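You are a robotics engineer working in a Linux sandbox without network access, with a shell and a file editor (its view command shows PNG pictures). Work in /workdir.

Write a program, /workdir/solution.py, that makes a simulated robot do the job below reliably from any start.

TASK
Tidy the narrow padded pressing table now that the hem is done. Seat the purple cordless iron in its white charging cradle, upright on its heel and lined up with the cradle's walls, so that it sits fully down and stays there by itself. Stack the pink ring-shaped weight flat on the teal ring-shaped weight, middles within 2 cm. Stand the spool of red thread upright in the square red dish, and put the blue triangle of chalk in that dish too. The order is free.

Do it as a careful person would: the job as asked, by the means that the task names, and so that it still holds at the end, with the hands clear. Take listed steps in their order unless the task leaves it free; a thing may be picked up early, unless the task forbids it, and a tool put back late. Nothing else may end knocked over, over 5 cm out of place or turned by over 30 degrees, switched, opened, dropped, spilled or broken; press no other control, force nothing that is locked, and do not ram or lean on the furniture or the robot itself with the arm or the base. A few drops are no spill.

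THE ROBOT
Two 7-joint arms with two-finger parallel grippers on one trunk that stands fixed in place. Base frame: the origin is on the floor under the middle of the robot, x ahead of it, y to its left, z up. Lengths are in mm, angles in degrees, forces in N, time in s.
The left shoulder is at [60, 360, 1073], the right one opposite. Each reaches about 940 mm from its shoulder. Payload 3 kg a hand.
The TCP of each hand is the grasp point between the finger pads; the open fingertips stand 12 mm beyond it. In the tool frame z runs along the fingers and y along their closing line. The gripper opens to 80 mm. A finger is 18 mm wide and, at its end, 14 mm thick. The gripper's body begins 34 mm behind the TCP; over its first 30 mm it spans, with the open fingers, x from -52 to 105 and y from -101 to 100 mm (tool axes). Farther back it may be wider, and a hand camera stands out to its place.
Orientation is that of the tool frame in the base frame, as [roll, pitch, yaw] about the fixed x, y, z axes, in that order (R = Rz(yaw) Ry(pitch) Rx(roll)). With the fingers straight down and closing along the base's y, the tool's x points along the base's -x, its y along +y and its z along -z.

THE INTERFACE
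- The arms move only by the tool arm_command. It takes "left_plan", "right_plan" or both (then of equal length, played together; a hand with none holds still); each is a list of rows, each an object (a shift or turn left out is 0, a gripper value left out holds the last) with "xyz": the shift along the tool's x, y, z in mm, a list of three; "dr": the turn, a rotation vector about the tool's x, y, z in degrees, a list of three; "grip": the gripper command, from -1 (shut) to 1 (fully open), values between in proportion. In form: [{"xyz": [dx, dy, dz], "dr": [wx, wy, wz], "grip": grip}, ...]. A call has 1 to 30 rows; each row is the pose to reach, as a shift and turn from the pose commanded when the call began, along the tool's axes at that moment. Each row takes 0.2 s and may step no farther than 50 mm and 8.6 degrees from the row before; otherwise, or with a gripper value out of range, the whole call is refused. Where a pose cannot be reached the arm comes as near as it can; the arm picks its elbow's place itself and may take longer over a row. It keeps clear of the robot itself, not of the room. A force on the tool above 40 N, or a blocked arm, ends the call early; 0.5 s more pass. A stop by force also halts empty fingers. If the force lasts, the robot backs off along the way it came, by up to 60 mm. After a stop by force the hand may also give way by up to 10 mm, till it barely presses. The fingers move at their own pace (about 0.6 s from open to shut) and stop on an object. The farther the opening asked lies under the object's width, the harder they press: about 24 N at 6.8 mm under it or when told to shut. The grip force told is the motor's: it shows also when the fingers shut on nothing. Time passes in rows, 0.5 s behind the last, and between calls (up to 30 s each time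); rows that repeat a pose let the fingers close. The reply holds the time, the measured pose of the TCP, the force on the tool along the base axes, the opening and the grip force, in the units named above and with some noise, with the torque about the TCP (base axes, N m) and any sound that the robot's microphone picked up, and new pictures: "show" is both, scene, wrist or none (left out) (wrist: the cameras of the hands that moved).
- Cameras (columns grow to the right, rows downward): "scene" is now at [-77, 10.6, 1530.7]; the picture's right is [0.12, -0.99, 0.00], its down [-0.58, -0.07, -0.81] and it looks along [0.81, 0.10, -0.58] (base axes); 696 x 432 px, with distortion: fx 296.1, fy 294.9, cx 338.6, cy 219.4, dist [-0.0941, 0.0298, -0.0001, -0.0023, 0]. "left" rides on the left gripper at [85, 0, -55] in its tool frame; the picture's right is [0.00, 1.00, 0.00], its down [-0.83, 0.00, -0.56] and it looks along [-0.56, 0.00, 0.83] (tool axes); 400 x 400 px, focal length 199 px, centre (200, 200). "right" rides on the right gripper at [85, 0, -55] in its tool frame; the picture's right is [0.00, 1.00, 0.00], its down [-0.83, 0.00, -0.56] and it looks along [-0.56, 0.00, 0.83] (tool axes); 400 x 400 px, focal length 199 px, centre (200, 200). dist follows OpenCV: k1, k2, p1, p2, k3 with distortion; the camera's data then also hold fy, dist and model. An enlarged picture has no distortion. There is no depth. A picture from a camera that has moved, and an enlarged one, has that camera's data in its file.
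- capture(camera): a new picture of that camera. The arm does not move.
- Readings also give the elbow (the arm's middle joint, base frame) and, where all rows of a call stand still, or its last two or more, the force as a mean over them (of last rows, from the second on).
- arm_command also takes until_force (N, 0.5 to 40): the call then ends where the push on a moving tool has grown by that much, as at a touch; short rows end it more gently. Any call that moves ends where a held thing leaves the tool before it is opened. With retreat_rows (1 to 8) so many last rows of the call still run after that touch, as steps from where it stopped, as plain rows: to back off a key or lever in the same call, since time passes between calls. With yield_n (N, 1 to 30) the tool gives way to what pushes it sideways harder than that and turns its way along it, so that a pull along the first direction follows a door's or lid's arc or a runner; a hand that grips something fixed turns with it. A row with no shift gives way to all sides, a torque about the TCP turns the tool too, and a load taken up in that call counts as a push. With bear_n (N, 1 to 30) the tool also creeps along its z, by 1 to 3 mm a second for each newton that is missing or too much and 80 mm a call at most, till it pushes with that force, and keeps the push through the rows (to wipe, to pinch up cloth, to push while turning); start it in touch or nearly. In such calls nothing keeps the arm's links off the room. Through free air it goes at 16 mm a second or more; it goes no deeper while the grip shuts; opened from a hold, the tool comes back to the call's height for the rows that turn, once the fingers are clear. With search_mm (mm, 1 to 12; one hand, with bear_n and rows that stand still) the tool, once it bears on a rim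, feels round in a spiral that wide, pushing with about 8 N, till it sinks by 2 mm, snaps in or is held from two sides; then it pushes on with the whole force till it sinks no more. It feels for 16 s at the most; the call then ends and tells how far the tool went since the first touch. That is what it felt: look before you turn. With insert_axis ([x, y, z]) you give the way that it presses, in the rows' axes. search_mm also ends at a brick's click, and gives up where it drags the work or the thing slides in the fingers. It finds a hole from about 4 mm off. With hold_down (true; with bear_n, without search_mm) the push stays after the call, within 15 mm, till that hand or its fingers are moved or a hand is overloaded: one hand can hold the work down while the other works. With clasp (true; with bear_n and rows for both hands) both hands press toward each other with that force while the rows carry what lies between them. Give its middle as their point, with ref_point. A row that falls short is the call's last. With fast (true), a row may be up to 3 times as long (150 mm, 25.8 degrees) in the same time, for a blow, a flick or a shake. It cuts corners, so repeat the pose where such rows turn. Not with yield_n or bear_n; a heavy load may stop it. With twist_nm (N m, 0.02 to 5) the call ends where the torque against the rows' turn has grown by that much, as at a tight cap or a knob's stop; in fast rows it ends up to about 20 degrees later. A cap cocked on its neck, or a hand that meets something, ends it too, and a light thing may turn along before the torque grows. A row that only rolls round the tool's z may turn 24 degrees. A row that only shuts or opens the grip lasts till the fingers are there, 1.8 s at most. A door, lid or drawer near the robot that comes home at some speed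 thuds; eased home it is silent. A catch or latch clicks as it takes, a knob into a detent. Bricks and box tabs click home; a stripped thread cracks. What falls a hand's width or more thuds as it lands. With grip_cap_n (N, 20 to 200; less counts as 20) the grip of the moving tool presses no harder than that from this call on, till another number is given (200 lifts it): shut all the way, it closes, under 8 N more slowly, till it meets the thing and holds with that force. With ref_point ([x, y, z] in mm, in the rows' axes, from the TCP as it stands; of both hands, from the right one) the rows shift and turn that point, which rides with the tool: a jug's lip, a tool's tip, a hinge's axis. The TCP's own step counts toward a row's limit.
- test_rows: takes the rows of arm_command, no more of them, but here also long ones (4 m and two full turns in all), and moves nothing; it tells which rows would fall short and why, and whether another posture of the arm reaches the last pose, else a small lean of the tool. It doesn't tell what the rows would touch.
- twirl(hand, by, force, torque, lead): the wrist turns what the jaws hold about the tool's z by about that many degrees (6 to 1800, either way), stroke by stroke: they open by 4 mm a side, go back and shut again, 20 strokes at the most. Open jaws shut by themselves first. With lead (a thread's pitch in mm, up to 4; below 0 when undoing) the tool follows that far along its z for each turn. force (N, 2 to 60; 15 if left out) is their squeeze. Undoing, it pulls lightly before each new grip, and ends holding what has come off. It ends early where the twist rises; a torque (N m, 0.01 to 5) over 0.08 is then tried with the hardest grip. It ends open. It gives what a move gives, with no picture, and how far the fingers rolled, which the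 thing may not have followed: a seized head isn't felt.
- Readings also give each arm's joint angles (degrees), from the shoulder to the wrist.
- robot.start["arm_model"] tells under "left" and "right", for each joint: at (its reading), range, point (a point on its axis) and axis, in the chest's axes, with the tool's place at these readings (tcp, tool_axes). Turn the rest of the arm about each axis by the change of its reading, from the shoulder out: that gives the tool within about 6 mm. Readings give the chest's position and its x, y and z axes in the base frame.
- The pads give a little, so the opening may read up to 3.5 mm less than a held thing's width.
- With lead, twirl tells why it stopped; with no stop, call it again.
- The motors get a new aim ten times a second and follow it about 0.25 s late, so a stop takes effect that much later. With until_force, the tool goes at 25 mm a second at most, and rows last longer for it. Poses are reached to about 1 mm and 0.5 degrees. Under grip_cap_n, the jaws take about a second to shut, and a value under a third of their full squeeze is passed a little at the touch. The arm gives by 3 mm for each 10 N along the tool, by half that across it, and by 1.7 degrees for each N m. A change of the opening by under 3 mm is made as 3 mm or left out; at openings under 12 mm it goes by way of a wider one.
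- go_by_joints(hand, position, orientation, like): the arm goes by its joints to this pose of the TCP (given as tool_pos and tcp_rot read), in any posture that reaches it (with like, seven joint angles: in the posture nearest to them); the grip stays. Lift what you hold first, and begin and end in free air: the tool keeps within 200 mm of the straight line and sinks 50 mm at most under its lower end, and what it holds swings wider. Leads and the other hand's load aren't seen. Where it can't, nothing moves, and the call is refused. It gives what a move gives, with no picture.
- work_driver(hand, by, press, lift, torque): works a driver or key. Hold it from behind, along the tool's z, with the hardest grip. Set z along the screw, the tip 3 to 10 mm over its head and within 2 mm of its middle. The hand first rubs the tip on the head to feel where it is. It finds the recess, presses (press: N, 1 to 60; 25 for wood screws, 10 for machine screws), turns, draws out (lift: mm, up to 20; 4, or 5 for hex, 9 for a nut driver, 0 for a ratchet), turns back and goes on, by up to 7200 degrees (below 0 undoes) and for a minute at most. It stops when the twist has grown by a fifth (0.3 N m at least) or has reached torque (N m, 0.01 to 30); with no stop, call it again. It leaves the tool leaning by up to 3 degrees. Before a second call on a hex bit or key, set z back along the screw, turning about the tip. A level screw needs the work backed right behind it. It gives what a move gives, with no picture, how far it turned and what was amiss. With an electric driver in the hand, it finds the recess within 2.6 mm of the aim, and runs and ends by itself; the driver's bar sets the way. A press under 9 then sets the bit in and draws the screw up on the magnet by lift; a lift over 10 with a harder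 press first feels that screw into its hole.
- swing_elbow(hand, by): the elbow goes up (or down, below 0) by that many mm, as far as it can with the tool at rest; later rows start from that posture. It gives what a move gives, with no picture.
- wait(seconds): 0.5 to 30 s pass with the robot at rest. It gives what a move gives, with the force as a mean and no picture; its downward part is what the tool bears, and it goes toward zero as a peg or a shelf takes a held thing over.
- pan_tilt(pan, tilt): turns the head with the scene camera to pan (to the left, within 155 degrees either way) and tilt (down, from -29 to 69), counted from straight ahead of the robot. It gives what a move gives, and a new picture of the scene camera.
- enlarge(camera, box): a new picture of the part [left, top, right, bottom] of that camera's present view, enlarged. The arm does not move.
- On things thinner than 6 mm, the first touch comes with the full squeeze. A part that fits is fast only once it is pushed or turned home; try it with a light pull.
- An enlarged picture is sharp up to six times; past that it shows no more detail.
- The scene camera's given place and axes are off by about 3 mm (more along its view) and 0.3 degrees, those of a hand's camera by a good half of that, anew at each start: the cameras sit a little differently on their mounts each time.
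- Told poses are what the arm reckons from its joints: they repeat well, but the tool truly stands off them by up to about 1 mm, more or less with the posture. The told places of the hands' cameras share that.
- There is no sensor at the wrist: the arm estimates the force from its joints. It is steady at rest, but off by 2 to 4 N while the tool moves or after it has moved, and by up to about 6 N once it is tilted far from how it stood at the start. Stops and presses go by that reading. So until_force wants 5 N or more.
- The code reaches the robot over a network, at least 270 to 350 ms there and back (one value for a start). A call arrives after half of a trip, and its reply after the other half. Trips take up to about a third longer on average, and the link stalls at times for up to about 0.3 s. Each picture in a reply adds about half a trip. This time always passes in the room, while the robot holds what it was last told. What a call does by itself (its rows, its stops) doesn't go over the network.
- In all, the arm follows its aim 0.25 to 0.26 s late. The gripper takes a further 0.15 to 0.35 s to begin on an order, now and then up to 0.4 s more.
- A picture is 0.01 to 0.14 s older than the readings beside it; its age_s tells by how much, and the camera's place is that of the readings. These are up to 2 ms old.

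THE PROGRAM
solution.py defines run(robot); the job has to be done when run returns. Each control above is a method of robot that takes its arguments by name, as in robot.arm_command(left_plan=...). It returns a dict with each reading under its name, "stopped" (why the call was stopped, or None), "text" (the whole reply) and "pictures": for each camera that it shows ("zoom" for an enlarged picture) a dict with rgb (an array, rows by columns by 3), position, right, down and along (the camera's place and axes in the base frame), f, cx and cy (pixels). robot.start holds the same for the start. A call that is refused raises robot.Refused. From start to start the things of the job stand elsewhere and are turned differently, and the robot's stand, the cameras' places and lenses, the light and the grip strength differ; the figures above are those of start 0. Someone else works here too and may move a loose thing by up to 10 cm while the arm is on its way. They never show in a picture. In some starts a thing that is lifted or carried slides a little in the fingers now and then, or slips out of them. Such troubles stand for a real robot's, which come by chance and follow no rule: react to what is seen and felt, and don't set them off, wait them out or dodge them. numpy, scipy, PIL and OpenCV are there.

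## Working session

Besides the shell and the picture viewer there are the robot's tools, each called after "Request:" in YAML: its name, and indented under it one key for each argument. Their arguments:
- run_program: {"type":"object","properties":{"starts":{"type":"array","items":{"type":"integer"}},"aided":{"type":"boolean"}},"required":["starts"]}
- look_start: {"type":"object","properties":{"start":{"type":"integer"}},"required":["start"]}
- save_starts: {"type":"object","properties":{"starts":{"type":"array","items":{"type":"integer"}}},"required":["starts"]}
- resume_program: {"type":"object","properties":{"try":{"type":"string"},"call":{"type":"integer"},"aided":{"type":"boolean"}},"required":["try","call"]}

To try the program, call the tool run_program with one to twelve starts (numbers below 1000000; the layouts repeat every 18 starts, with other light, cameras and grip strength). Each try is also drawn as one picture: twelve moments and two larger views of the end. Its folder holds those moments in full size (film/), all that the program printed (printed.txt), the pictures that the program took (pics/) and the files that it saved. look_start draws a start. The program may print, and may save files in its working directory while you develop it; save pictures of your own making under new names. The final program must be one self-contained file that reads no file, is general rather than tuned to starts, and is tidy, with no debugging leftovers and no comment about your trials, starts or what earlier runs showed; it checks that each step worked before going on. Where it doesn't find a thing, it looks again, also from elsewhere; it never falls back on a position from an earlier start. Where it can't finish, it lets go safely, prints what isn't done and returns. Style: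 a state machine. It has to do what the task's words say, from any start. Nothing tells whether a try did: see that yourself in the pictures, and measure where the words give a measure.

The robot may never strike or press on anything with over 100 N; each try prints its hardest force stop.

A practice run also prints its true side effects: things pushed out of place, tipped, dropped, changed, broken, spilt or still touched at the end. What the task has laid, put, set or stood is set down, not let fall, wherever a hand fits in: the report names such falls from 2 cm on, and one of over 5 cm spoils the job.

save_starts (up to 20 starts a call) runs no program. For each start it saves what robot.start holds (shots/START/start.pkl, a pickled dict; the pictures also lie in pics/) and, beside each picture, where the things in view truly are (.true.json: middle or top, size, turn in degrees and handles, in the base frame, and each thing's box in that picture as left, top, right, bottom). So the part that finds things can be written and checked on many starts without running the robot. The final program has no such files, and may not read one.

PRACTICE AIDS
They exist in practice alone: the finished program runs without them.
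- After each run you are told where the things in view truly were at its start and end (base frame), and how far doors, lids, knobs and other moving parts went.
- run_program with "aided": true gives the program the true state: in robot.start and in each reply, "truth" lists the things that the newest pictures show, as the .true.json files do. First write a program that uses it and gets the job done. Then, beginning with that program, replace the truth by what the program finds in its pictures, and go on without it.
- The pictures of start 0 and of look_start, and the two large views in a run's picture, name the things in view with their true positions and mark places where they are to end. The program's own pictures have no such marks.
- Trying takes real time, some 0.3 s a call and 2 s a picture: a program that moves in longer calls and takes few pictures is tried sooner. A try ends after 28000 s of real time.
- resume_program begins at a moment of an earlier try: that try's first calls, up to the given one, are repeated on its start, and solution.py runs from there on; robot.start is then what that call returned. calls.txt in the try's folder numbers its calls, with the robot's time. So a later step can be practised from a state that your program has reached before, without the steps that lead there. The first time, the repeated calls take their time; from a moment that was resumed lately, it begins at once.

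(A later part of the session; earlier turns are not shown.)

```bash
cd /workdir/dev; cat src/a_geom.py src/c_arm.py
```

```text
from dataclasses import dataclass, field
from functools import lru_cache

import cv2
import numpy as np
from scipy.ndimage import gaussian_filter1d
from scipy.spatial import ConvexHull
from scipy.spatial.transform import Rotation

TABLE = 897.0                               # height of the table's top
ZONE = ((190.0, 1010.0), (-330.0, 310.0))   # x and y range in which things are looked for
X, Y, Z = np.eye(3)


# ------------------------------------------------------------------ poses (4 x 4, mm, degrees)

def shift(vector):
    out = np.eye(4)
    out[:3, 3] = vector
    return out


def turn(vector):
    out = np.eye(4)
    out[:3, :3] = Rotation.from_rotvec(vector, degrees=True).as_matrix()
    return out


def placed(x, y, z, yaw=0.0):
    return shift((x, y, z)) @ turn(Z * yaw)


def at_height(pose, height):
    return shift(Z * (height - pose[2, 3])) @ pose


def inverse(pose):
    return np.linalg.inv(pose)


def moved(pose, points):
    return np.asarray(points, float) @ pose[:3, :3].T + pose[:3, 3]


def rotvec(pose):
    return Rotation.from_matrix(pose[:3, :3]).as_rotvec(degrees=True)


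def heading(vector):
    return np.degrees(np.arctan2(vector[1], vector[0]))


def yaw_of(pose):
    return heading(pose[:3, 0])


def wrapped(angle, period=360.0):
    return (angle + period / 2) % period - period / 2


def norm(vector):
    return float(np.linalg.norm(vector))


def is_near(a, b, distance, angle):
    miss = inverse(a) @ b
    return norm(miss[:3, 3]) < distance and norm(rotvec(miss)) < angle


def is_upright(pose):
    return pose[2, 2] > 0.7


def apart(a, b):
    """Level distance between two poses."""
    return norm(a[:2, 3] - b[:2, 3])


# ------------------------------------------------------------------ shapes

def circle(radius, count=28):
    angles = np.linspace(0, 2 * np.pi, count, endpoint=False)
    return radius * np.column_stack([np.cos(angles), np.sin(angles)])


def rounded(corners, radius):
    points = (np.asarray(corners, float)[:, None] + circle(radius, 12)).reshape(-1, 2)
    return points[ConvexHull(points).vertices]


def oblong(x, y, radius=0.0):
    corners = np.array([(1, 1), (-1, 1), (-1, -1), (1, -1)]) * (x / 2 - radius, y / 2 - radius)
    return rounded(corners, radius) if radius else corners


def level(outline, *heights):
    return np.array([(x, y, z) for z in heights for x, y in outline], float)


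def mirrored(points):
    return np.vstack([points, np.array(points) * (1, -1, 1)])


def bevelled(outline, bottom, top, bevel):
    """A level plate with its lower and upper edges cut back."""
    middle = outline.mean(0)
    inner = outline - bevel * (outline - middle) / np.linalg.norm(outline - middle, axis=1)[:, None]
    return np.vstack([level(outline, bottom + bevel, top - bevel), level(inner, bottom, top)])


def layer(x0, x1, bevel, half_outline):
    """An upright plate that is the same on both sides of y = 0."""
    outline = np.array(half_outline + [(-y, z) for y, z in half_outline], float)
    inner = outline - bevel * np.column_stack([np.sign(outline[:, 0]) * (np.abs(outline[:, 0]) > 5),
                                               (outline[:, 1] > 200) * 1.5 - (outline[:, 1] < 20)])
    return np.vstack([level(outline, x0 + bevel, x1 - bevel), level(inner, x0, x1)])[:, [2, 0, 1]]


def along_line(a, b, spacing=3.0):
    """Points on a segment, each with the piece of the segment that it stands for."""
    count = max(1, round(norm(b - a) / spacing))
    return [np.r_[a + (b - a) * (k + 0.5) / count, (b - a) / count] for k in range(count)]


class Solid:
    """A convex piece of a thing. With a wall it is hollow and open at its top.

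    A smooth one shows no creases; a joined one goes on above and below, so its level edges do not show."""

    def __init__(self, points, wall=0.0, smooth=False, joined=False):
        hull = ConvexHull(points)
        self.planes = np.unique(hull.equations.round(4), axis=0)
        self.wall = wall
        edges = []
        for i, neighbours in enumerate(hull.neighbors):
            for k, j in enumerate(neighbours):
                n1, n2 = hull.equations[i, :3], hull.equations[j, :3]
                if j > i and n1 @ n2 < 0.9999 and not (joined and max(abs(n1[2]), abs(n2[2])) > 0.99):
                    a, b = hull.points[np.delete(hull.simplices[i], k)]
                    crease = not smooth and n1 @ n2 < 0.5
                    edges += [np.r_[piece, n1, n2, crease] for piece in along_line(a, b)]
        self.edges = np.array(edges)

    def contour(self, eye):
        rays = eye - self.edges[:, :3]
        front1 = (rays * self.edges[:, 6:9]).sum(1) > 0
        front2 = (rays * self.edges[:, 9:12]).sum(1) > 0
        return self.edges[(front1 != front2) | (front1 & (self.edges[:, 12] > 0)), :6]

    def hides(self, points, eye, grown):
        start = points @ self.planes[:, :3].T + self.planes[:, 3] - grown
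        slope = (eye - points) @ self.planes[:, :3].T
        cross = -start / np.where(np.abs(slope) < 1e-9, 1e-9, slope)
        enters = np.where(slope < 0, cross, 0.0).max(1).clip(0)
        leaves = np.where(slope >= 0, cross, 1.0)
        hidden = enters < leaves.min(1).clip(None, 1)
        if self.wall:
            hidden &= (enters > 0) | (self.planes[leaves.argmin(1), 2] < 0.99)
        return hidden

    def distance(self, points):
        gaps = points @ self.planes[:, :3].T + self.planes[:, 3]
        if not self.wall:
            return gaps.max(1)
        sides = gaps[:, np.abs(self.planes[:, 2]) < 0.1].max(1)
        return np.maximum(gaps.max(1), -sides - self.wall)


@dataclass
class Shape:
    """What a thing looks like. Its origin is the middle of its foot."""
    solids: list
    period: float = 0.0                         # turn after which it looks the same; 0 if round
    top: float = 0.0                            # its height
    rims: list = field(default_factory=list)    # outlines on its flat top, the outer one first
    core: list = field(default_factory=list)    # (colour, height, radius) of level discs that stand out so coloured
    skins: list = field(default_factory=list)   # (colour, points on the surface, share of them that must show it)
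    flanks: list = field(default_factory=list)  # the skins that count instead when it lies on its side

    def __post_init__(self):
        loops = [level(rim, self.top) for rim in self.rims[1:]]
        self.points = np.vstack([solid.edges[::3, :3] for solid in self.solids])
        self.marks = np.array([piece for loop in loops for a, b in zip(loop, np.roll(loop, 1, 0))
                               for piece in along_line(a, b)]).reshape(-1, 6)


def ring_shape(colour):
    skin = np.vstack([level(circle(32), 4, 10), level(circle(22, 14), 14)])
    return Shape([Solid(level(circle(32), 0, 14))], 0, 14, [circle(32), circle(11, 16)],
                 [(colour, 12, 30)], [(colour, skin, 0.45)])


def dish_shape():
    rim = oblong(88.5, 88.5, 6)
    solid = Solid(np.vstack([level(rim, 4, 25), level(oblong(82, 82, 6), 0)]), wall=3, smooth=True)
    skin = np.vstack([level(oblong(86, 86, 12), 25), level(oblong(70, 70, 15), 4)])
    return Shape([solid], 90, 25, [rim], [('bright red', 18, 44)], [('bright red', skin, 0.6)])


def chalk_shape():
    rim = rounded([(0, 15.5), (-13.42, -7.75), (13.42, -7.75)], 7.3)
    skin = np.vstack([level(rim * 0.7, 8), level(rim[::3] * 0.3, 8), level(rim, 4)])
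    return Shape([Solid(bevelled(rim, 0, 8, 1.5), smooth=True)], 120, 8, [rim, rim * 0.96],
                 [('blue', 6, 16)], [('blue', skin, 0.55)])


def cradle_shape():
    rims = [oblong(116, 108), oblong(100, 92)]
    solids = [Solid(bevelled(oblong(129, 119, 7.5), 0, 30, 6), smooth=True), Solid(level(rims[0], 30, 44), wall=8)]
    skin = np.vstack([level(oblong(108, 100, 20), 44), level(oblong(80, 70, 30), 30)])
    return Shape(solids, 180, 44, rims, skins=[('white', skin, 0.9)])


def spool_shape():
    flange, thread = circle(15.6, 16), circle(12.8, 16)
    solids = [Solid(level(flange, 49, 52)), Solid(level(circle(12.8, 24), 5, 49), smooth=True),
              Solid(level(flange, 0, 2.5))]
    return Shape(solids, 0, 52, [flange, circle(4.3, 10)], [('red', 12, 12), ('red', 28, 12), ('white', 52, 15)],
                 [('red', level(thread, 14, 24, 34), 0.4), ('white', level(circle(10, 12), 0, 52), 0.7)],
                 [('red', level(thread, 9, 17, 26, 35, 43), 0.5)]
                 + [('white', level(circle(15.2, 24), z), 0.7) for z in (1.5, 50.5)])


def iron_shape():
    """Upright on its heel; x runs from the sole to the handle."""
    handle = [level(circle(10.5, 12) + (x, 0), z) for x, z in ((30.3, 50), (36, 116), (31, 157), (21.5, 186))]
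    solids = [layer(-49, -45, 0, [(39, 13), (43, 87), (29.3, 186), (1, 247)]),
              layer(-43, -26.3, 3.5, [(38.2, 0.5), (42.5, 89), (28.5, 188), (1, 246)]),
              layer(-20, 3, 3.5, [(35, 5.5), (39, 89), (26.8, 189), (1, 239)]),
              mirrored([(4.3, 17.5, 154), (28.8, 19, 169), (26, 16.5, 178), (1.8, 9.5, 222.5)]),
              mirrored([(2.5, 32, 33), (36.3, 31.5, 33), (3, 26, 60.5), (30, 20, 52)]),
              bevelled(oblong(61.3, 70, 6) + (11.1, 0), 2, 30, 4)]
    bars = [Solid(np.vstack(pair), smooth=True, joined=True) for pair in zip(handle, handle[1:])]
    return Shape([Solid(points, smooth=True) for points in solids] + bars, 360, 250,
                 core=[('purple', z, 14) for z in (10, 50, 100, 150, 200, 235)])


def finger_solids(opening):
    """Both fingers in the tool frame, each as a pad, a slanting bar and a root in two parts."""
    sections = [[(0, -6), (0, 9), (13.5, 9), (14, -6)], [(7.5, -6), (14, -6), (26, -21.5), (17.5, -21.5)],
                [(17.5, -21.5), (26, -21.5), (26, -35), (17.5, -35)], [(11, -25), (18, -23.5), (18, -35), (11, -35)]]
    return [Solid([(x, (y + opening / 2) * side, z) for x in (-9, 9) for y, z in section])
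            for section in sections for side in (1, -1)]


def hand_solids(opening):
    return finger_solids(opening) + [Solid(np.vstack([level(oblong(40, 204), -34), level(oblong(64, 204), -75)]))]


LYING = shift((-26, 0, 13)) @ turn(Y * 90)   # the spool on its side, from the spot under its middle
SHAPES = {
    'iron': iron_shape(), 'dish': dish_shape(), 'teal ring': ring_shape('teal'), 'pink ring': ring_shape('pink'),
    'spool': spool_shape(), 'chalk': chalk_shape(), 'cradle': cradle_shape()}
COLOURS = {   # hue, its half range, the least and the most saturation
    'purple': (310, 20, 0.20, 2), 'pink': (338, 18, 0.10, 2), 'red': (1, 14, 0.13, 2), 'bright red': (0, 8, 0.4, 2),
    'teal': (186, 22, 0.14, 2), 'blue': (218, 18, 0.10, 2), 'white': (0, 360, -1, 0.25)}


# ------------------------------------------------------------------ arms

DOWN = turn(Y * 180)   # fingers down, closing along the base's y, the camera on the robot's side
POSTURES = {'down': (6, -30, 3, 130, 0, 80, 8), 'level': (45, 0, 0, 140, -130, 56, -30)}   # of the right arm
TOUCH = 6.5          # force that counts as a touch
HIGH = TABLE + 305   # height at which the fingers pass over everything


class Trouble(Exception):
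    """A step cannot go on as planned."""


def pointing(yaw, pitch):
    """The tool pointing along a heading, dipped by pitch, with its camera on top."""
    return turn(Z * yaw) @ turn(Y * (90 + pitch)) @ turn(Z * 180)


def backed(tool, distance):
    return tool @ shift(-Z * distance)


def between(a, b, share):
    delta = inverse(a) @ b
    return a @ shift(delta[:3, 3] * share) @ turn(rotvec(delta) * share)


def corners(zone, height=60):
    return np.array([(x, y, TABLE + z) for x in zone[0] for y in zone[1] for z in (0, height)])


def zoomed(robot, camera, view, points):
    """A new, sharper picture of the part of this view that holds these points."""
    pixels = view.pixels(points).clip(0, view.size)
    box = np.r_[pixels.min(0), pixels.max(0)].round().astype(int)
    if (box[2:] - box[:2]).min() < 16:
        box = np.r_[0, 0, view.size]
    return robot.enlarge(camera=camera, box=box.tolist())['pictures']['zoom']


class Arm:
    def __init__(self, robot, side, readings):
        self.robot, self.side, self.readings = robot, side, readings
        self.sign = 1 if side == 'left' else -1
        self.shoulder = shift((60, 360 * self.sign, 1073))
        self.home = shift((430, 360 * self.sign, 1250)) @ DOWN
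        self.posture = 'down'
        self.first_view, self.first_tool = View(readings['pictures'][side]), self.tool
        self.camera_error = self.finger_offset()   # in the tool frame

    @property
    def tool(self):
        pose = shift(self.readings[self.side + '_tool_pos'])
        pose[:3, :3] = Rotation.from_euler('xyz', self.readings[self.side + '_tcp_rot'], degrees=True).as_matrix()
        return pose

    @property
    def width(self):
        return self.readings[self.side + '_gripper_width']

    def finger_offset(self):
        """How far from their known place the fingers show, which tells how the camera sits on its mount."""
        tool, palm = self.tool, hand_solids(self.width)[-1:]
        match = self.first_view.fit(Shape(finger_solids(self.width)), [tool], [(tool, palm)],
                                    np.hstack([tool[:3, :3].T, np.zeros((3, 3))]), (1.4, 0.6, 0.25, 0.1))
        return (inverse(tool) @ match.pose)[:3, 3] * (match.score > 0.2)

    def play(self, rows, **options):
        self.readings.update(self.robot.arm_command(**{self.side + '_plan': rows}, **options))
        return self.readings['stopped']

    def rows(self, goal, shares):
        delta = inverse(self.tool) @ goal
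        return [{'xyz': (delta[:3, 3] * share).tolist(), 'dr': (rotvec(delta) * share).tolist()} for share in shares]

    def check_arrival(self, goal):
        if self.readings['stopped'] or not is_near(self.tool, goal, 5, 3):
            raise Trouble(self.readings['stopped'] or f'the {self.side} hand fell short of its aim')

    def move(self, goal, step=45.0):
        """Goes straight to a pose through free air, starting and ending gently."""
        delta = inverse(self.tool) @ goal
        count = int(np.ceil(np.pi / 2 * max(norm(delta[:3, 3]) / step, norm(rotvec(delta)) / 8, 0.5)))
        if count > 30:
            self.move(between(self.tool, goal, 0.5), step)
            return self.move(goal, step)
        self.play(self.rows(goal, (1 - np.cos(np.pi * np.arange(1, count + 1) / count)) / 2))
        return self.check_arrival(goal)

    def feel(self, goal, step, force=TOUCH):
        """Goes slowly towards a pose; tells whether something stopped the hand."""
        delta = inverse(self.tool) @ goal
        count = int(np.clip(np.ceil(max(norm(delta[:3, 3]) / step, norm(rotvec(delta)) / 4)), 1, 30))
        return bool(self.play(self.rows(goal, np.arange(1, count + 1) / count), until_force=force))

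    def creep(self, goal, force):
        """Goes slowly to a pose, past things that it may not push harder than that."""
        self.feel(goal, 4, force)
        self.check_arrival(goal)

    def swing(self, goal, posture):
        """Changes between the fingers-down and the level posture."""
        joints = np.array(POSTURES[posture]) * np.where(np.arange(7) % 2, 1, -self.sign)
        angles = Rotation.from_matrix(goal[:3, :3]).as_euler('xyz', degrees=True)
        self.readings.update(self.robot.go_by_joints(
            hand=self.side, position=goal[:3, 3].tolist(), orientation=angles.tolist(), like=joints.tolist()))
        self.posture = posture
        self.check_arrival(goal)

    def grip(self, opening):
        self.play([{'grip': float(np.clip(opening / 40 - 1, -1, 1))}] * 3)

    def view(self, points=None, error=0.0):
        """What the hand's camera sees now; enlarged to the given points, if any, and rid of a known error."""
        if points is None:
            picture = self.robot.capture(camera=self.side)['pictures'][self.side]
        else:
            picture = zoomed(self.robot, self.side, self.first_view, moved(self.first_tool @ inverse(self.tool), points))
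        picture = dict(picture, position=picture['position'] - self.tool[:3, :3] @ self.camera_error - error)
        return View(picture, [(self.tool, hand_solids(self.width))])
```

```bash
cd /workdir/dev; cat src/b_see.py src/d_plan.py
```

```text
# ------------------------------------------------------------------ seeing

def sampled(image, pixels):
    pixels = np.atleast_3d(pixels).astype(np.float32) - 0.5
    return cv2.remap(image, pixels[..., 0], pixels[..., 1], cv2.INTER_LINEAR)


def balanced(rgb):
    """Takes out the colour of the light, as the greyish pixels show it: first overall, then patch by patch."""
    for window in (1401, 121):
        high, low = rgb.max(2), rgb.min(2)
        grey = (high - low < 0.22 * high) & (high > 50)
        white = cv2.blur(rgb * grey[..., None], (window, window)) + 8
        rgb = rgb * white.mean(2, keepdims=True) / white
    return rgb


def edge_field(rgb, blur=0.8):
    """For each pixel (cos 2a, sin 2a) of the edge's normal; 1 long on a clear edge, 0 off it."""
    red, green, blue = cv2.split(cv2.GaussianBlur(rgb, (0, 0), blur))
    layers = cv2.merge([(red + green + blue) / 3, red - green, blue - green])
    gx, gy = cv2.Scharr(layers, -1, 1, 0) / 32, cv2.Scharr(layers, -1, 0, 1) / 32
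    strongest = cv2.dilate((gx * gx + gy * gy).sum(2), np.ones((5, 5)))
    floor = (0.02 * cv2.blur(layers[..., 0], (9, 9)) + 0.5) ** 2
    return np.dstack([(gx * gx - gy * gy).sum(2), 2 * (gx * gy).sum(2)]) / (strongest + floor)[..., None]


def doubled(normals):
    return np.column_stack([normals[:, 0] ** 2 - normals[:, 1] ** 2, 2 * normals[:, 0] * normals[:, 1]])


@dataclass
class Match:
    pose: np.ndarray
    score: float = 0.0     # share of the visible contour that lies on edges, less for wrong colours
    visible: float = 0.0   # share of the contour that is in view


class View:
    """One picture, in which shapes are searched and fitted. Screens are (pose, solids) that may hide them."""

    def __init__(self, picture, screens=()):
        self.picture = picture
        self.screens = list(screens)
        self.eye = np.array(picture['position'], float)
        self.axes = np.array([picture[key] for key in ('right', 'down', 'along')], float)
        self.rgb = balanced(picture['rgb'].astype(np.float32))
        self.size = np.array(self.rgb.shape[1::-1])
        self.hsv = cv2.cvtColor(cv2.GaussianBlur(self.rgb, (0, 0), 0.8) / 255, cv2.COLOR_RGB2HSV)
        self.edges = edge_field(self.rgb)
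        self.tints = {}

    def pixels(self, points):
        x, y, z = np.moveaxis((points - self.eye) @ self.axes.T, -1, 0)
        x, y = x / z.clip(1), y / z.clip(1)
        if 'dist' in self.picture:
            r2 = (x * x + y * y).clip(0, 2)
            gain = 1 + self.picture['dist'][0] * r2 + self.picture['dist'][1] * r2 * r2
            x, y = x * gain, y * gain
        return np.stack([x, y], -1) * self.picture['f'] + (self.picture['cx'], self.picture['cy'])

    def tint(self, colour):
        if colour not in self.tints:
            hue, span, least, most = COLOURS[colour]
            near = (span - np.abs(wrapped(self.hsv[..., 0] - hue))) / 6
            strong = np.minimum(self.hsv[..., 1] - least, most - self.hsv[..., 1]) / 0.08
            self.tints[colour] = (near + 0.5).clip(0, 1) * (strong + 0.5).clip(0, 1)
        return self.tints[colour]

    def unhidden(self, points, screens, grown):
        pixels = self.pixels(points)
        shown = ((pixels > 2) & (pixels < self.size - 2)).all(1)
        for pose, solids in self.screens + screens:
            local, eye = moved(inverse(pose), points), moved(inverse(pose), self.eye)
            for solid in solids:
                shown &= ~solid.hides(local, eye, grown)
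        return shown

    def facing(self, shape, pose, points):
        """Which of a shape's own points it does not hide itself."""
        eye = moved(inverse(pose), self.eye)
        return ~np.any([solid.hides(points, eye, -0.6) for solid in shape.solids], 0)

    def contour(self, shape, pose, screens):
        """The visible contour: points, their normals and lengths in the picture, and its share of all."""
        eye = moved(inverse(pose), self.eye)
        pieces = np.vstack([solid.contour(eye) for solid in shape.solids] + [shape.marks])
        pieces = pieces[self.facing(shape, pose, pieces[:, :3])]
        points, steps = moved(pose, pieces[:, :3]), pieces[:, 3:] @ pose[:3, :3].T
        shown = self.unhidden(points, screens, 1.0)
        points, steps = points[shown], steps[shown]
        tangents = self.pixels(points + steps / 2) - self.pixels(points - steps / 2)
        lengths = np.linalg.norm(tangents, axis=1) + 1e-6
        return points, tangents[:, ::-1] * (1, -1) / lengths[:, None], lengths, shown.sum() / max(1, len(shown))

    def profiles(self, points, normals, offsets):
        """How much of an edge like the expected one lies at these offsets across the contour."""
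        pixels = self.pixels(points)[:, None] + normals[:, None] * offsets[:, None]
        return (sampled(self.edges, pixels) * doubled(normals)[:, None]).sum(2).clip(-0.2)

    def nudge(self, shape, pose, screens, freedom, step):
        """The best pose on a grid of 9 steps along each freedom (a shift and a turn about the origin)."""
        points, normals, lengths, _ = self.contour(shape, pose, screens)
        if len(points) < 8:
            return pose, 0.0
        flows = freedom[:, None, :3] + np.cross(np.radians(freedom[:, None, 3:]), points - pose[:3, 3])
        rates = ((self.pixels(points + flows * 0.1) - self.pixels(points)) * normals).sum(2) * 10 * step
        grid = np.stack(np.meshgrid(*[np.arange(-4, 5)] * len(freedom)), -1).reshape(-1, len(freedom))
        reach = int(min(4 * np.abs(rates).sum(0).max() + 2, 150))
        profiles = self.profiles(points, normals, np.arange(-4 * reach, 4 * reach + 1) / 4)
        profiles = gaussian_filter1d(profiles, max(1.0, 2 * np.abs(rates).max(0).mean()), axis=1)
        index = np.rint(grid @ rates * 4 + 4 * reach).astype(int).clip(0, 8 * reach)
        scores = profiles[np.arange(len(points)), index] @ lengths / lengths.sum()
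        best = np.argmax(scores - 2e-4 * (grid ** 2).sum(1))
        twist = grid[best] @ freedom * step
        return shift(pose[:3, 3] + twist[:3]) @ turn(twist[3:]) @ shift(-pose[:3, 3]) @ pose, scores[best]

    def judge(self, shape, pose, screens):
        """Edges that all run one way prove little, so each direction counts alike."""
        points, normals, lengths, visible = self.contour(shape, pose, screens)
        if len(points) < 8:
            return Match(pose)
        slack = max(0.7, 0.7 * self.picture['f'] / norm(pose[:3, 3] - self.eye))
        on_edge = self.profiles(points, normals, np.linspace(-slack, slack, 7)).max(1).clip(0)
        found = np.linalg.det((normals.T * lengths * on_edge) @ normals)
        expected = np.linalg.det((normals.T * lengths) @ normals + np.eye(2) * 0.02 * lengths.sum())
        score = np.sqrt(max(found, 0) / expected) * min(1.0, visible / 0.2)
        for colour, skin, needed in shape.skins if is_upright(pose) else shape.flanks:
            skin = moved(pose, skin[self.facing(shape, pose, skin)])
            skin = skin[self.unhidden(skin, screens, 1.0)]
            share = sampled(self.tint(colour), self.pixels(skin)[None]).mean() if len(skin) > 2 else 0.8 * needed
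            score *= min(1.0, share / needed)
        return Match(pose, score, visible)

    def fit(self, shape, guesses, screens, freedom=None, steps=(2.0, 0.8, 0.3, 0.12)):
        """The best match near the guesses. Unless told otherwise, the shape slides level and turns about its middle."""
        if freedom is None and is_upright(guesses[0]):
            freedom = np.eye(6)[[0, 1, 5] if shape.period else [0, 1]]
        elif freedom is None:   # in short steps, lest the straight sides catch on other edges
            spin = np.r_[np.cross(guesses[0][:3, 2] * shape.top / 2, np.radians(Z)), Z]
            freedom = np.vstack([np.eye(6)[:2] * 0.4, spin])
        steps = np.array(steps) * max(1.0, norm(guesses[0][:3, 3] - self.eye) / 550)
        rough = sorted((self.nudge(shape, guess, screens, freedom, steps[0]) for guess in guesses),
                       key=lambda result: -result[1])
        matches = []
        for pose, _ in rough[:3]:
            for step in steps[1:]:
                pose, _ = self.nudge(shape, pose, screens, freedom, step)
            matches.append(self.judge(shape, pose, screens))
        return max(matches, key=lambda match: match.score)

    def candidates(self, shape, zone, count=4, cell=2.0):
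        """Places on the table where the picture, laid flat, answers best to the shape's colour and rims."""
        xs, ys = (np.arange(low - 70, high + 70, cell) for low, high in zone)
        plan = np.dstack(np.meshgrid(xs, ys))

        def flat(image, height):
            return sampled(image, self.pixels(np.dstack([plan, np.full(plan.shape[:2], TABLE + height)])))

        offsets = np.dstack(np.meshgrid(*[np.arange(-70, 71, cell)] * 2))
        radii = np.linalg.norm(offsets, axis=2)
        score = np.zeros(plan.shape[:2], np.float32)
        for colour, height, radius in shape.core:
            disc, band = radii < radius, (radii > radius + 8) & (radii < radius + 22)
            kernel = (disc / disc.sum() - band / band.sum()) / len(shape.core)
            score += cv2.filter2D(flat(self.tint(colour), height), -1, kernel)
        if shape.rims:
            cosines, sines = cv2.split(cv2.GaussianBlur(edge_field(flat(self.rgb, shape.top), 0.6), (0, 0), 0.7))
            answers = []
            for yaw in np.arange(0, shape.period or 1, 6):
                loops = [moved(turn(Z * yaw), level(rim, 0)) for rim in shape.rims]
                pieces = np.array([piece for loop in loops for a, b in zip(loop, np.roll(loop, 1, 0))
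                                   for piece in along_line(a, b, cell)])
                pieces = pieces[np.abs(pieces[:, :2]).max(1) < 70]
                weights = -doubled(pieces[:, 3:5] / np.linalg.norm(pieces[:, 3:5], axis=1)[:, None]) / len(pieces)
                kernels = np.zeros(radii.shape + (2,), np.float32)
                columns, rows = np.rint((pieces[:, :2] + 70) / cell).astype(int).T
                np.add.at(kernels, (rows, columns), weights)
                answers.append(cv2.filter2D(cosines, -1, kernels[..., 0]) + cv2.filter2D(sines, -1, kernels[..., 1]))
            score += 1.5 * np.max(answers, 0)
        pixels = self.pixels(np.dstack([plan, np.full(score.shape, TABLE)]))
        for values, (low, high) in ((plan, np.transpose(zone)), (pixels, (0, self.size))):
            score[((values < low) | (values > high)).any(2)] = -1
        places = []
        for _ in range(count):
            place = plan[np.unravel_index(score.argmax(), score.shape)]
            score[np.linalg.norm(plan - place, axis=2) < 16] = -1
            places.append(place)
        return places

    def search(self, shape, zone, screens):
        yaws = np.arange(0, shape.period or 1, 15)
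        return [self.fit(shape, [placed(x, y, TABLE, yaw) for yaw in yaws], screens)
                for x, y in self.candidates(shape, zone)]

    def search_fallen(self, shape, lying, zone, screens, count=20, cell=3.0):
        """Fits a shape that lies on its side, from those poses in which its flanks best show their colours."""
        plan = np.stack(np.meshgrid(np.arange(*zone[0], cell), np.arange(*zone[1], cell), TABLE), -1).reshape(-1, 1, 3)
        yaws = np.arange(0, 180, 10)
        scores = np.ones((len(yaws), len(plan)))
        for row, yaw in zip(scores, yaws):
            for colour, skin, _ in shape.flanks:
                skin = moved(turn(Z * yaw) @ lying, skin)
                row *= sampled(self.tint(colour), self.pixels(plan + skin[skin[:, 2] > lying[2, 3] + 2])).mean(1)
        matches = []
        for _ in range(count):
            k, i = np.unravel_index(scores.argmax(), scores.shape)
            alike = np.abs(wrapped(yaws - yaws[k], 180)) < 35
            scores[np.outer(alike, np.linalg.norm(plan - plan[i], axis=2) < 12)] = -1
            matches.append(self.fit(shape, [placed(*plan[i, 0], yaws[k]) @ lying], screens))
        return matches

    def raised(self, pose, rise):
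        """The pose that looks much the same but stands that much higher."""
        ray = self.eye - pose[:3, 3]
        return shift(ray * rise / ray[2]) @ pose


# ------------------------------------------------------------------ planning

@dataclass
class Step:
    thing: str
    base: str          # what it is put in or on
    words: str
    seat: float        # height of its foot above the table once it is there
    support: float     # how far off the base's middle it still rests at that height
    opening: float     # of the fingers on the way in
    slack: float       # by which they open to let go
    widths: tuple      # range of the opening that shows a good hold
    stops: tuple       # distances before the grasp at which the hand looks
    attempts: int = 0
    misses: int = 0    # times that it came down on something else than its seat


def steps():
    """The iron goes first, as it stands in the way; the chalk before the spool, as the palm needs the room."""
    return [Step('iron', 'cradle', 'seat the iron in its cradle', 30, 25, 61, 3.2, (50, 60), (110, 55, 25, 0)),
            Step('chalk', 'dish', 'put the chalk in the dish', 4, 44, 54, 7, (31, 43), (100, 40, 0)),
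            Step('spool', 'dish', 'stand the spool in the dish', 4, 44, 60, 25, (21, 53.3), (100, 40, 0)),
            Step('pink ring', 'teal ring', 'stack the pink ring on the teal ring', 14, 30, 80, 20, (55, 68), (100, 40, 0))]


HOOK = shift(X * 21) @ turn(Y * 8)   # takes the finger in the iron's loop up to its top, where it bears the weight
SLANT = shift((-2, 0, 38.5)) @ turn(Y * -38) @ DOWN   # a grasp that suits the spool both lying and standing
LOOSE = 57.2                         # opening at which the fingers can slide along the iron


@lru_cache(maxsize=8)
def hand_points(opening):
    """Points all over the fingers and between their pads, the hand, its camera and the wrist, in the tool frame."""
    def block(xs, ys, zs):
        axes = [np.linspace(low, high, 2 + int((high - low) / 10)) for low, high in (xs, ys, zs)]
        return np.stack(np.meshgrid(*axes), -1).reshape(-1, 3)

    return np.vstack([solid.edges[::2, :3] for solid in finger_solids(opening)] + [
        [(x, y, 9) for x in (-9, 9) for y in np.linspace(-opening / 2, opening / 2, 30)],
        block((-20, 20), (-102, 102), (-35, -34)), block((-32, 32), (-102, 102), (-100, -48)),
        block((20, 105), (-22, 22), (-75, -36)), block((-52, -20), (-22, 22), (-75, -50)),
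        level(circle(58), *range(-260, -99, 20)), block((55, 92), (-30, 30), (-200, -110))])


def clearance(points, known, without=()):
    """Least distance between these points and the known things."""
    gaps = [solid.distance(moved(inverse(pose), points[points[:, 2] < pose[2, 3] + SHAPES[name].top + 30]))
            for name, pose in known.items() if name not in without for solid in SHAPES[name].solids]
    return min([30.0] + [gap.min() for gap in gaps if len(gap)])


def swept(points, start, end):
    """Where points that ride with the tool pass on its straight way."""
    count = 10 + int(norm((end - start)[:3, 3]) / 25)
    return np.vstack([moved(between(start, end, share), points) for share in np.linspace(0, 1, count)])


def grasps(name, pose):
    """The tool's possible poses in the frame of a thing that has this pose."""
    if not is_upright(pose):   # a fallen spool: aslant, to stand it up, or by its ends, to fetch it out of a corner
        return [SLANT] + [inverse(LYING) @ placed(0, 0, height, yaw) @ DOWN for height in (25, 35) for yaw in (90, -90)]
    if name == 'iron':    # across the sole and the body, one finger where the handle's loop is widest
        return [shift((-22.5, -12 * side, 120)) @ pointing(90 * side, 8) for side in (1, -1)]
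    if name == 'chalk':   # from a flat side to the corner opposite
        return [turn(Z * corner) @ placed(0, 3.9, 14, flip) @ DOWN for corner in (0, 120, 240) for flip in (0, 180)]
    height = 37.5 if name == 'spool' else 15   # the spool by its thread, under the upper flange
    return [placed(0, 0, height, yaw) @ DOWN for yaw in range(0, 360, 10)]


def goals(step, known):
    """The poses in which the thing may be set down."""
    base = known[step.base] @ shift(Z * step.seat)
    if step.thing == 'iron':   # the sole stands out, so the play lies on the handle's side; a miss shifts the aim
        return [base @ turn(Z * yaw) @ shift(X * (2.8, 0.3, 5.3)[step.misses % 3]) for yaw in (0, 180)]
    if step.thing == 'chalk':
        return [base @ turn(Z * yaw) @ shift((x, -3.9, 0)) @ turn(Z * corner)
                for yaw in (0, 90, 180, 270) for x in (-11, 11) for corner in (0, 120, 240)]
    if step.thing == 'spool':
        foot = level(circle(15.6, 16), 4)
        spots = [base @ shift((x, y, 0)) for x in range(-22, 23, 2) for y in range(-22, 23, 2)]
        base = max(spots, key=lambda spot: clearance(moved(spot, foot), known, ('spool', 'iron', 'cradle')))
    return [base @ turn(Z * yaw) for yaw in range(0, 360, 10)]


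def best(options, rating):
    ratings = [rating(option) for option in options]
    if max(ratings) == -np.inf:
        raise Trouble('there is no room for the hand')
    return options[np.argmax(ratings)]


def is_done(step, known):
    if step.thing not in known or step.base not in known:
        return False
    local = inverse(known[step.thing]) @ known[step.base]
    if abs(local[2, 3] + step.seat) > 3.5 or local[2, 2] < np.cos(np.radians(3.5)):
        return False
    if step.thing == 'iron':
        return -10 < local[0, 3] < 1 and abs(local[1, 3]) < 11 and abs(wrapped(yaw_of(local), 180)) < 6
    if step.thing == 'pink ring':
        return norm(local[:2, 3]) < 12
    return np.abs(inverse(local)[:2, 3]).max() < 35


def around(pose, reach):
    return tuple((value - reach, value + reach) for value in pose[:2, 3])


# ------------------------------------------------------------------ keeping track of the things

SURE = 0.35   # least score of a match that is believed


class Table:
    """Where the things stand, as far as they have been seen."""

    def __init__(self, job_steps):
        self.known = {}    # name -> pose
        self.doubts = {}   # name -> how far off that pose may be
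        self.firsts = {}   # name -> pose in which it was first seen
        self.steps = {step.thing: step for step in job_steps}

    def put(self, name, pose, doubt):
        self.known[name], self.doubts[name] = pose, doubt
        self.firsts.setdefault(name, pose)

    def screens(self, name):
        return [(pose, SHAPES[other].solids) for other, pose in self.known.items() if other != name]

    def supported(self, view, name, match):
        """A match on the table that lies over the thing's base is fitted anew at the height of its seat."""
        step = self.steps.get(name)
        if step is None or step.base not in self.known:
            return match
        guesses = [view.raised(match.pose, step.seat)]
        middle = moved(inverse(self.known[step.base]) @ guesses[0], Z * SHAPES[name].top / 2)
        if np.abs(middle[:2]).max() > step.support:
            return match
        if not is_upright(match.pose):   # a fallen spool may lie partly on the chalk
            guesses.append(view.raised(match.pose, step.seat + 5))
        return view.fit(SHAPES[name], guesses, self.screens(name))

    def possible(self, view, name, matches):
        """Those matches of which enough shows, and which do not stand inside another thing."""
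        return [match for match in (self.supported(view, name, match) for match in matches)
                if match.visible > 0.4 and clearance(moved(match.pose, SHAPES[name].points), self.known, [name]) > -12]

    def fallen_spools(self, view):
        """Matches for the spool lying near its last place, with its foot towards that place."""
        last = self.known['spool']
        matches = view.search_fallen(SHAPES['spool'], LYING, around(last, 150), self.screens('spool'))
        for match in matches:
            ends = [match.pose @ inverse(LYING) @ turn(Z * yaw) @ LYING for yaw in (0, 180)]
            match.pose = min(ends, key=lambda pose: apart(pose, last))
        return self.possible(view, 'spool', matches)

    def find(self, view, name, wanted):
        """Tries the thing's last place; searches if it is wanted, or is missing from a place that is in view."""
        shape, screens = SHAPES[name], self.screens(name)
        stayed = Match(None)
        if name in self.known:
            stayed = view.fit(shape, [self.known[name]], screens)
        if not wanted and (stayed.score >= SURE + 0.1 or stayed.visible < 0.6):
            return stayed
        matches = self.possible(view, name, view.search(shape, ZONE, screens))
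        if name == 'spool' and wanted and name in self.known and max(m.score for m in matches + [stayed]) < SURE + 0.1:
            matches += self.fallen_spools(view)
        margin = 0.04 if wanted else 0.15   # by which a match elsewhere has to be better; more if it is partly hidden
        return max([stayed] + matches,
                   key=lambda match: match.score - (match is not stayed) * (margin + 0.3 * (1 - match.visible)))

    def note(self, view, wanted=(), ignored=()):
        """Takes from a view the wanted things, and others that it shows better or elsewhere. Returns those seen."""
        seen = set()
        for name, shape in SHAPES.items():
            match = Match(None) if name in ignored else self.find(view, name, name in wanted or name not in self.known)
            if match.score < SURE:
                continue
            seen.add(name)
            pose, last = match.pose, self.known.get(name)
            ray = view.eye - pose[:3, 3]
            doubt = ray @ ray / ray[2] / 130 / match.visible ** 2   # grows with distance and with a flat angle
            if last is not None and shape.period:
                spin = yaw_of(inverse(last) @ pose)
                pose = pose @ turn(Z * (wrapped(spin, shape.period) - spin))
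            close_up = name in wanted and match.visible > 0.45 and norm(ray) < 600
            if last is None or close_up or doubt < self.doubts[name] or apart(last, pose) > 2 * min(doubt, norm(ray) / 65) + 4:
                self.put(name, pose, doubt)
        return seen

    def note_lean(self, view, name):
        """Lets a thing rise and lean across the line of sight, and keeps that pose if it plainly fits better."""
        shape, pose, screens = SHAPES[name], self.known[name], self.screens(name)
        ahead = (pose[:3, 3] - view.eye) * (1, 1, 0) / apart(pose, shift(view.eye))
        freedom = np.array([np.r_[np.cross(Z, ahead), 0, 0, 0], np.r_[Z, 0, 0, 0], np.r_[0, 0, 0, ahead]])
        match = view.fit(shape, [pose], screens, freedom)
        if match.score > view.judge(shape, pose, screens).score + 0.15:
            self.known[name] = match.pose
```

```bash
cd /workdir; cat dev/wrap.py; cat dev/ed.py; ls; ls runs* | tail -20
```

```text
# ================= dev wrapper
import hashlib, json, time as _time
DROP={}; AMISS={}; FAKE=(); SEED=0; ONLY=()
_NAMES={'cordless iron':'iron','iron charging base':'cradle','red sorting dish':'dish','tailors chalk':'chalk','thread spool':'spool'}
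class _Spy:
    def __init__(s,robot):
        s._r=robot; s.start=robot.start; s.Refused=robot.Refused; s.T={}; s.raw={}; s.log=[]; s.job=None; s.state=''; s.n=0; s.t=0; s.inview=set(); s.upd(robot.start)
    def upd(s,r):
        s.t=r.get('time',s.t)
        if 'truth' in r and r.get('pictures'):
            ws=[t for t in r['truth'] if t['name']=='pattern weight']; s.inview=set()
            for t in r['truth']:
                n=_NAMES.get(t['name'])
                if t['name']=='pattern weight':
                    if len(ws)==2: n=['pink ring','teal ring'][ws.index(t)]
                    elif 'teal ring' in s.T and 'pink ring' in s.T:
                        n=min(['pink ring','teal ring'],key=lambda k:norm(s.T[k][:3,3]+[0,0,7]-t['centre']))
                        j=s.job
                        if j and j.step and j.step.thing=='pink ring' and norm(s.T['teal ring'][:3,3]+[0,0,7]-t['centre'])>3 and j.held is not None and t['centre'][2]>906: n='pink ring'
                    else: n='pink ring'
                if n is None: continue
                s.inview.add(n)
                if n=='cradle': P=placed(*t.get('top',t.get('centre'))[:2],897,t['yaw'])
                else:
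                    P=placed(*t['centre'][:2],t['centre'][2]-{'iron':125,'dish':12,'chalk':4,'spool':26}.get(n,7),t['yaw'])
                    if n=='chalk': P=P@turn(Z*180*(t['tilt']>90))@shift([0,-3.7,0])
                    t=dict(t,tilt=min(t['tilt'],180-t['tilt']),tilt0=t['tilt'])
                j=s.job; held=j is not None and j.held is not None and j.step.thing==n
                if n in s.T and not held and not (j and j.step and j.step.thing==n and s.state in('release','inspect')) and (norm(P[:3,3]-s.T[n][:3,3])>3 or abs(t.get('tilt',0)-s.raw[n].get('tilt',0))>3):
                    print('  ## moved',n,s.raw[n].get('centre'),s.raw[n]['yaw'],'->',t.get('centre'),t['yaw'],'tilt',t.get('tilt'),'in',s.state)
                s.T[n]=P; s.raw[n]=t
                if held:
                    c=moved(inverse(j.arm.tool),t['centre'])
                    if s.state=='grip' or s.c0 is None: s.c0=c
                    if norm(c-s.c0)>2.5 or t['tilt']>(1 if n=='iron' else 99 if n=='spool' else 7): s.say('  ## in hand %s %s tilt %d w %.0f'%(n,np.round(c-s.c0),t['tilt'],j.arm.width))
        for cam,p in (r.get('pictures') or {}).items():
            j=s.job
            e={'md5':hashlib.md5(np.ascontiguousarray(p['rgb']).tobytes()).hexdigest(),'cam':cam,'state':s.state,'call':s.n,'t':s.t,
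               'T':{k:v.tolist() for k,v in s.T.items()},'raw':dict(s.raw),'inview':list(s.inview)}
            if j and j.step:
                e.update(arms={a.side:[a.tool.tolist(),a.width] for a in j.arms},thing=j.step.thing,side=j.arm.side,tool=j.arm.tool.tolist(),width=j.arm.width,held=None if j.held is None else j.held.tolist(),known={k:v.tolist() for k,v in j.known.items()})
            s.log.append(e)
    c0=None; said=''; F=[]
    def say(s,x):
        if x!=s.said: print(x,s.state,s.n)
        s.said=x
    def __getattr__(s,k):
        f=getattr(s._r,k)
        def g(**kw):
            s.n+=1; r=f(**kw); s.upd(r)
            if 'right_force' in r and s.job and s.job.arm: d=s.job.arm.side; s.F.append([s.n,s.state,k]+[r[d+x] for x in('_tool_pos','_tcp_rot','_force','_wrist_torque','_gripper_width','_finger_force')]+[r.get('stopped')])
            if r.get('stopped') and s.state not in('lower',): print('  stop',s.n,s.state,r['stopped'][:70])
            if 'sound' in r.get('text','').lower() or 'heard' in r.get('text','').lower(): print('  snd',s.n,s.state,[l for l in r['text'].split('\n') if 'sound' in l.lower() or 'heard' in l.lower()])
            return r
        return g
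def _err(n,P,T):
    d=inverse(T)@P; per=SHAPES[n].period
    if not per: h=Z*SHAPES[n].top/2; return np.r_[moved(P,h)-moved(T,h),0]
    return np.r_[d[:3,3],wrapped(yaw_of(d),per)]
def run(robot):
    spy=_Spy(robot); job=Job(spy); spy.job=job; trail=[]
    def traced(name):
        f=getattr(job,name)
        def g():
            spy.state=name; trail.append(name[:3 if name[0]=='r' else 2]+(str(spy.n) if name in('approach','grip','lower') else ''))
            if name=='survey': print('[%d]'%spy.n,' '.join(trail[:-1])); trail.clear()
            return f()
        g.__name__=name; setattr(job,name,g)
    for name in STATES: traced(name)
    note=job.table.note
    def spynote(view,wanted=(),ignored=()):
        before=dict(job.known); seen=note(view,wanted,ignored)
        for n,P in job.known.items():
            if P is not before.get(n) and n in spy.T:
                e=_err(n,P,spy.T[n]); far=norm(view.eye-P[:3,3])>600 and view.eye[2]>1450
                if norm(e[:3])>(15 if far else 7 if n in wanted else 10) or abs(e[3])>8: print('  !! wrong',n,np.round(e).astype(int),spy.state,spy.n)
        for n in wanted:
            if n not in seen and not(n in('teal ring','dish') and spy.state in('inspect','grip','carry')): print('  unseen',n,spy.state,spy.n)
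        return seen
    job.table.note=spynote
    tr=job.travel
    def spytravel(arm,goal):
        n=spy.n; tr(arm,goal)
        if spy.n-n>2: print('  over the top',spy.state,n)
    job.travel=spytravel
    mh=job.measure_hold
    def spyhold():
        old=job.held; view=mh(); n=job.step.thing; P=job.arm.tool@job.held; h={'iron':125,'chalk':4,'spool':26}.get(n,7)
        e=job.arm.tool[:3,:3].T@(moved(P,[0,0,h])-spy.T[n][:3,3]-[0,0,h]); tilt=np.degrees(np.arccos(min(1,P[2,2])))
        if norm(e)>4.5 or abs(tilt-spy.raw[n]['tilt'])>(2 if n=='iron' else 6): spy.say('  !! hold %s %s tilt %.0f/%d'%(n,np.round(e).astype(int),tilt,spy.raw[n]['tilt']))
        return view
    job.measure_hold=spyhold
    if DROP:
        rng=np.random.default_rng(int(abs(robot.start['left_tool_pos'][0]*10+robot.start['pictures']['scene']['f']*100))+SEED); todo=dict(DROP); lower=job.lower
        def hacked():
            n=job.step.thing
            if n not in todo: return lower()
            d=rng.uniform(*todo.pop(n)); B=job.known[job.step.base]; u=(inverse(B)@job.origin)[:3,3]*(1,1,0)
            if d<34: u=rng.normal(size=3)*(1,1,0)
            u=u/(norm(u) if n=='pink ring' else np.abs(u).max())*d; P=job.arm.tool@job.held
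            v=moved(B,u)-P[:3,3]; v[2]=max(0,TABLE+(34 if n=='pink ring' else 44)-P[2,3]); job.arm.move(shift(v)@job.arm.tool); job.arm.grip(80); spy.state='inspect'; job.arm.view()
            print('  DROP',n,'%.0f'%d,spy.raw[n]['centre'],spy.raw[n]['yaw'],'tilt',spy.raw[n]['tilt0'],'call',spy.n); job.check_hold()
        job.lower=hacked
    if FAKE:
        rng2=np.random.default_rng(int(robot.start['pictures']['scene']['f']*100)+SEED); fake=set(FAKE); reach=job.reach
        def faked():
            n=job.step.base
            if n in fake:
                fake.discard(n); a=rng2.uniform(0,7); d=np.array([np.cos(a),np.sin(a)*0.6,0])*rng2.uniform(30,100); print('  FAKE',n,d.round())
                job.known[n]=shift(d)@job.known[n]
                if n=='cradle': job.watcher.move(shift(d)@job.watcher.tool)
            return reach()
        job.reach=faked
    if AMISS:
        left=dict(AMISS); carry=job.carry
        def amiss():
            n=job.step.thing
            if n in left:
                left[n]-=1
                if left[n]==0: job.openings[0]+=10; print('  AMISS',n,spy.n)
            return carry()
        job.carry=amiss
    if ONLY: job.steps[:]=[s for s in job.steps if s.thing in ONLY]
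    try: job.run()
    finally:
        json.dump(spy.log,open('log.json','w')); open('forces.txt','w').write('\n'.join(' '.join(map(str,x)) for x in spy.F))
        print('spool tilt',spy.raw.get('spool',{}).get('tilt0'),'calls',spy.n,'time',spy.t,'cpu %.0f'%_time.process_time())
def sub(f,a,b):
    s=open(f).read(); assert s.count(a)==1,(f,a,s.count(a)); open(f,'w').write(s.replace(a,b))
A,B,C,D,E=['/workdir/dev/src/%s.py'%n for n in('a_geom','b_see','c_arm','d_plan','e_job')]
W='/workdir/dev/wrap.py'
dev
pics
runs
shots
solution.py
start0
027_start63
027_start64
027_start65
027_start66
027_start67
028_start67
029_start200
029_start201
029_start202
029_start203
029_start204
029_start205
029_start206
029_start207
029_start208
030_start203
030_start204
030_start209
030_start210
030_start211
```

```bash
cd /workdir/runs; for s in 203 209 210; do echo == $s; cat 030_start$s/printed.txt | cut -c1-200; done
```

```text
== 203
[0] 
  AMISS iron 23
amiss: no good hold on the iron (opening 54 mm)
  stop 26 recover stopped in row 30 (right hand): the force on the tool changed by as mu
[32] si ap9 rea gr19 ca rec rel wi in
[69] si ap41 rea gr50 ca ca ca ca lo60 rel wi in
  AMISS chalk 83
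amiss: no good hold on the chalk (opening 37 mm)
  stop 86 recover stopped in row 21 (right hand): the force on the tool changed by as mu
  unseen chalk inspect 89
[89] ap73 rea gr81 ca rec rel wi in
  unseen chalk approach 94
approach: the hand does not see the chalk
  !! wrong chalk [-3  0  7  2] inspect 97
[97] ap91 rec wi in
  !! wrong chalk [-3  0  7  2] approach 101
[124] ap99 rea ap105 rea gr112 ca ca ca lo118 rel wi in
  ## in hand spool [43. -3. 51.] tilt 90 w 80 inspect 143
  ## moved chalk [398.0, 26.0, 905.0] -3.0 -> [395.0, 32.0, 905.0] -4.0 tilt 0 in inspect
  DROP spool 37 [398.0, -1.0, 916.0] 87.0 tilt 90 call 143
hacked: no good hold on the spool (opening 80 mm)
[147] ap126 rea gr134 ca ca ca rec rel wi in
  ## moved dish [408.0, 26.0, 909.0] 87.0 -> [413.0, -3.0, 909.0] 62.0 tilt 0 in grip
  ## moved chalk [395.0, 32.0, 905.0] -4.0 -> [404.0, 28.0, 905.0] -10.0 tilt 0 in grip
  !! hold spool [-5  0  7] tilt 88/90 grip 165
  stop 166 carry stopped in row 3 (right hand): the held thing left the tool; the comma
amiss: no good hold on the spool (opening 27 mm)
  unseen spool inspect 170
[170] ap149 rea ap156 rea gr163 ca rec rel wi in
  unseen spool survey 173
  unseen spool survey 174
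  unseen spool survey 175
  !! hold spool [-4 -1  5] tilt 90/90 grip 188
  !! hold spool [-9  0 10] tilt 90/90 carry 190
[202] ap178 rea gr186 ca ca ca ca ca lo196 rel wi in
approach: the right hand fell short of its aim
withdraw: the right hand fell short of its aim
[210] ap204 rec wi rec wi in
  ## in hand spool [-6. -0.  5.] tilt 82 w 30 carry 223
  ## in hand spool [-5. -0.  5.] tilt 82 w 30 carry 225
  ## in hand spool [-6.  0.  4.] tilt 1 w 30 carry 227
  ## in hand spool [-6. -0.  5.] tilt 0 w 30 lower 230
[233] ap212 rea gr219 ca ca ca ca lo227 rel wi in
  AMISS pink ring 247
amiss: no good hold on the pink ring (opening 59 mm)
  stop 250 recover stopped in row 20 (left hand): the force on the tool changed by as muc
[253] ap235 rea gr243 ca ca rec rel wi in
[274] ap255 rea gr262 ca ca ca lo268 rel wi in
All done.
spool tilt 0 calls 276 time 590.3 cpu 90
== 209
[0] 
  AMISS iron 23
amiss: no good hold on the iron (opening 54 mm)
  stop 26 recover stopped in row 30 (right hand): the force on the tool changed by as mu
[32] si ap9 rea gr19 ca rec rel wi in
[69] si ap41 rea gr50 ca ca ca ca lo60 rel wi in
  ## moved chalk [352.0, 149.0, 901.0] -19.0 -> [438.0, 134.0, 901.0] -17.0 tilt 0 in reach
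  AMISS chalk 89
amiss: no good hold on the chalk (opening 37 mm)
  stop 92 recover stopped in row 25 (right hand): the force on the tool changed by as mu
[95] ap73 rea ap80 rea gr87 ca rec rel wi in
  stop 110 carry stopped in row 6 (left hand): the held thing left the tool; the comman
amiss: no good hold on the chalk (opening 26 mm)
[114] ap97 rea gr105 ca ca rec rel wi in
[136] ap116 rea gr124 ca ca ca lo130 rel wi in
  ## in hand spool [26. 28. 45.] tilt 90 w 80 inspect 157
  DROP spool 35 [354.0, 38.0, 922.0] -141.0 tilt 90 call 157
hacked: no good hold on the spool (opening 80 mm)
[161] ap138 rea gr146 ca ca ca ca rec rel wi in
  !! hold spool [-3  0  4] tilt 89/90 grip 173
  !! hold spool [-3  0  5] tilt 89/90 carry 175
  !! hold spool [-4 -1  4] tilt 90/90 carry 177
  !! hold spool [-3  1  5] tilt 90/90 lower 180
[183] ap163 rea gr171 ca ca ca lo177 rel wi in
approach: the right hand fell short of its aim
[189] ap185 rec wi in
approach: the right hand fell short of its aim
[195] ap191 rec wi in
[217] ap197 rea gr205 ca ca ca lo211 rel wi in
  !! hold spool [ 1  0 -3] tilt 10/3 carry 232
  !! hold spool [ 2  0 -4] tilt 0/13 carry 234
  !! hold spool [ 2  0 -3] tilt 0/13 lower 237
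[240] ap219 rea gr226 ca ca ca ca lo234 rel wi in
  AMISS pink ring 254
amiss: no good hold on the pink ring (opening 59 mm)
  stop 257 recover stopped in row 13 (left hand): the force on the tool changed by as muc
[260] ap242 rea gr250 ca ca rec rel wi in
All done.
spool tilt 0 calls 262 time 562.1 cpu 66
== 210
[0] 
  AMISS iron 23
amiss: no good hold on the iron (opening 54 mm)
  stop 26 recover stopped in row 30 (right hand): the force on the tool changed by as mu
[32] si ap9 rea gr19 ca rec rel wi in
[69] si ap41 rea gr50 ca ca ca ca lo60 rel wi in
  AMISS chalk 83
amiss: no good hold on the chalk (opening 36 mm)
  stop 86 recover stopped in row 25 (left hand): the force on the tool changed by as muc
[89] ap73 rea gr81 ca rec rel wi in
[111] ap91 rea gr99 ca ca ca lo105 rel wi in
  ## in hand spool [ 2. 33. 53.] tilt 90 w 80 inspect 132
  DROP spool 32 [339.0, 1.0, 914.0] -1.0 tilt 90 call 132
hacked: no good hold on the spool (opening 80 mm)
[136] ap113 rea gr121 ca ca ca ca rec rel wi in
[168] ap138 rea ap147 rea gr154 ca ca ca ca lo162 rel wi in
approach: the right hand fell short of its aim
withdraw: the right hand fell short of its aim
withdraw: the right hand fell short of its aim
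[178] ap170 rec wi rec wi rec wi in
approach: the right hand fell short of its aim
withdraw: the right hand fell short of its aim
withdraw: the right hand fell short of its aim
[188] ap180 rec wi rec wi rec wi in
[211] ap190 rea gr197 ca ca ca ca lo205 rel wi in
  AMISS pink ring 225
amiss: no good hold on the pink ring (opening 64 mm)
  stop 228 recover stopped in row 13 (left hand): the force on the tool changed by as muc
[231] ap213 rea gr221 ca ca rec rel wi in
All done.
spool tilt 0 calls 233 time 470.0 cpu 59
```

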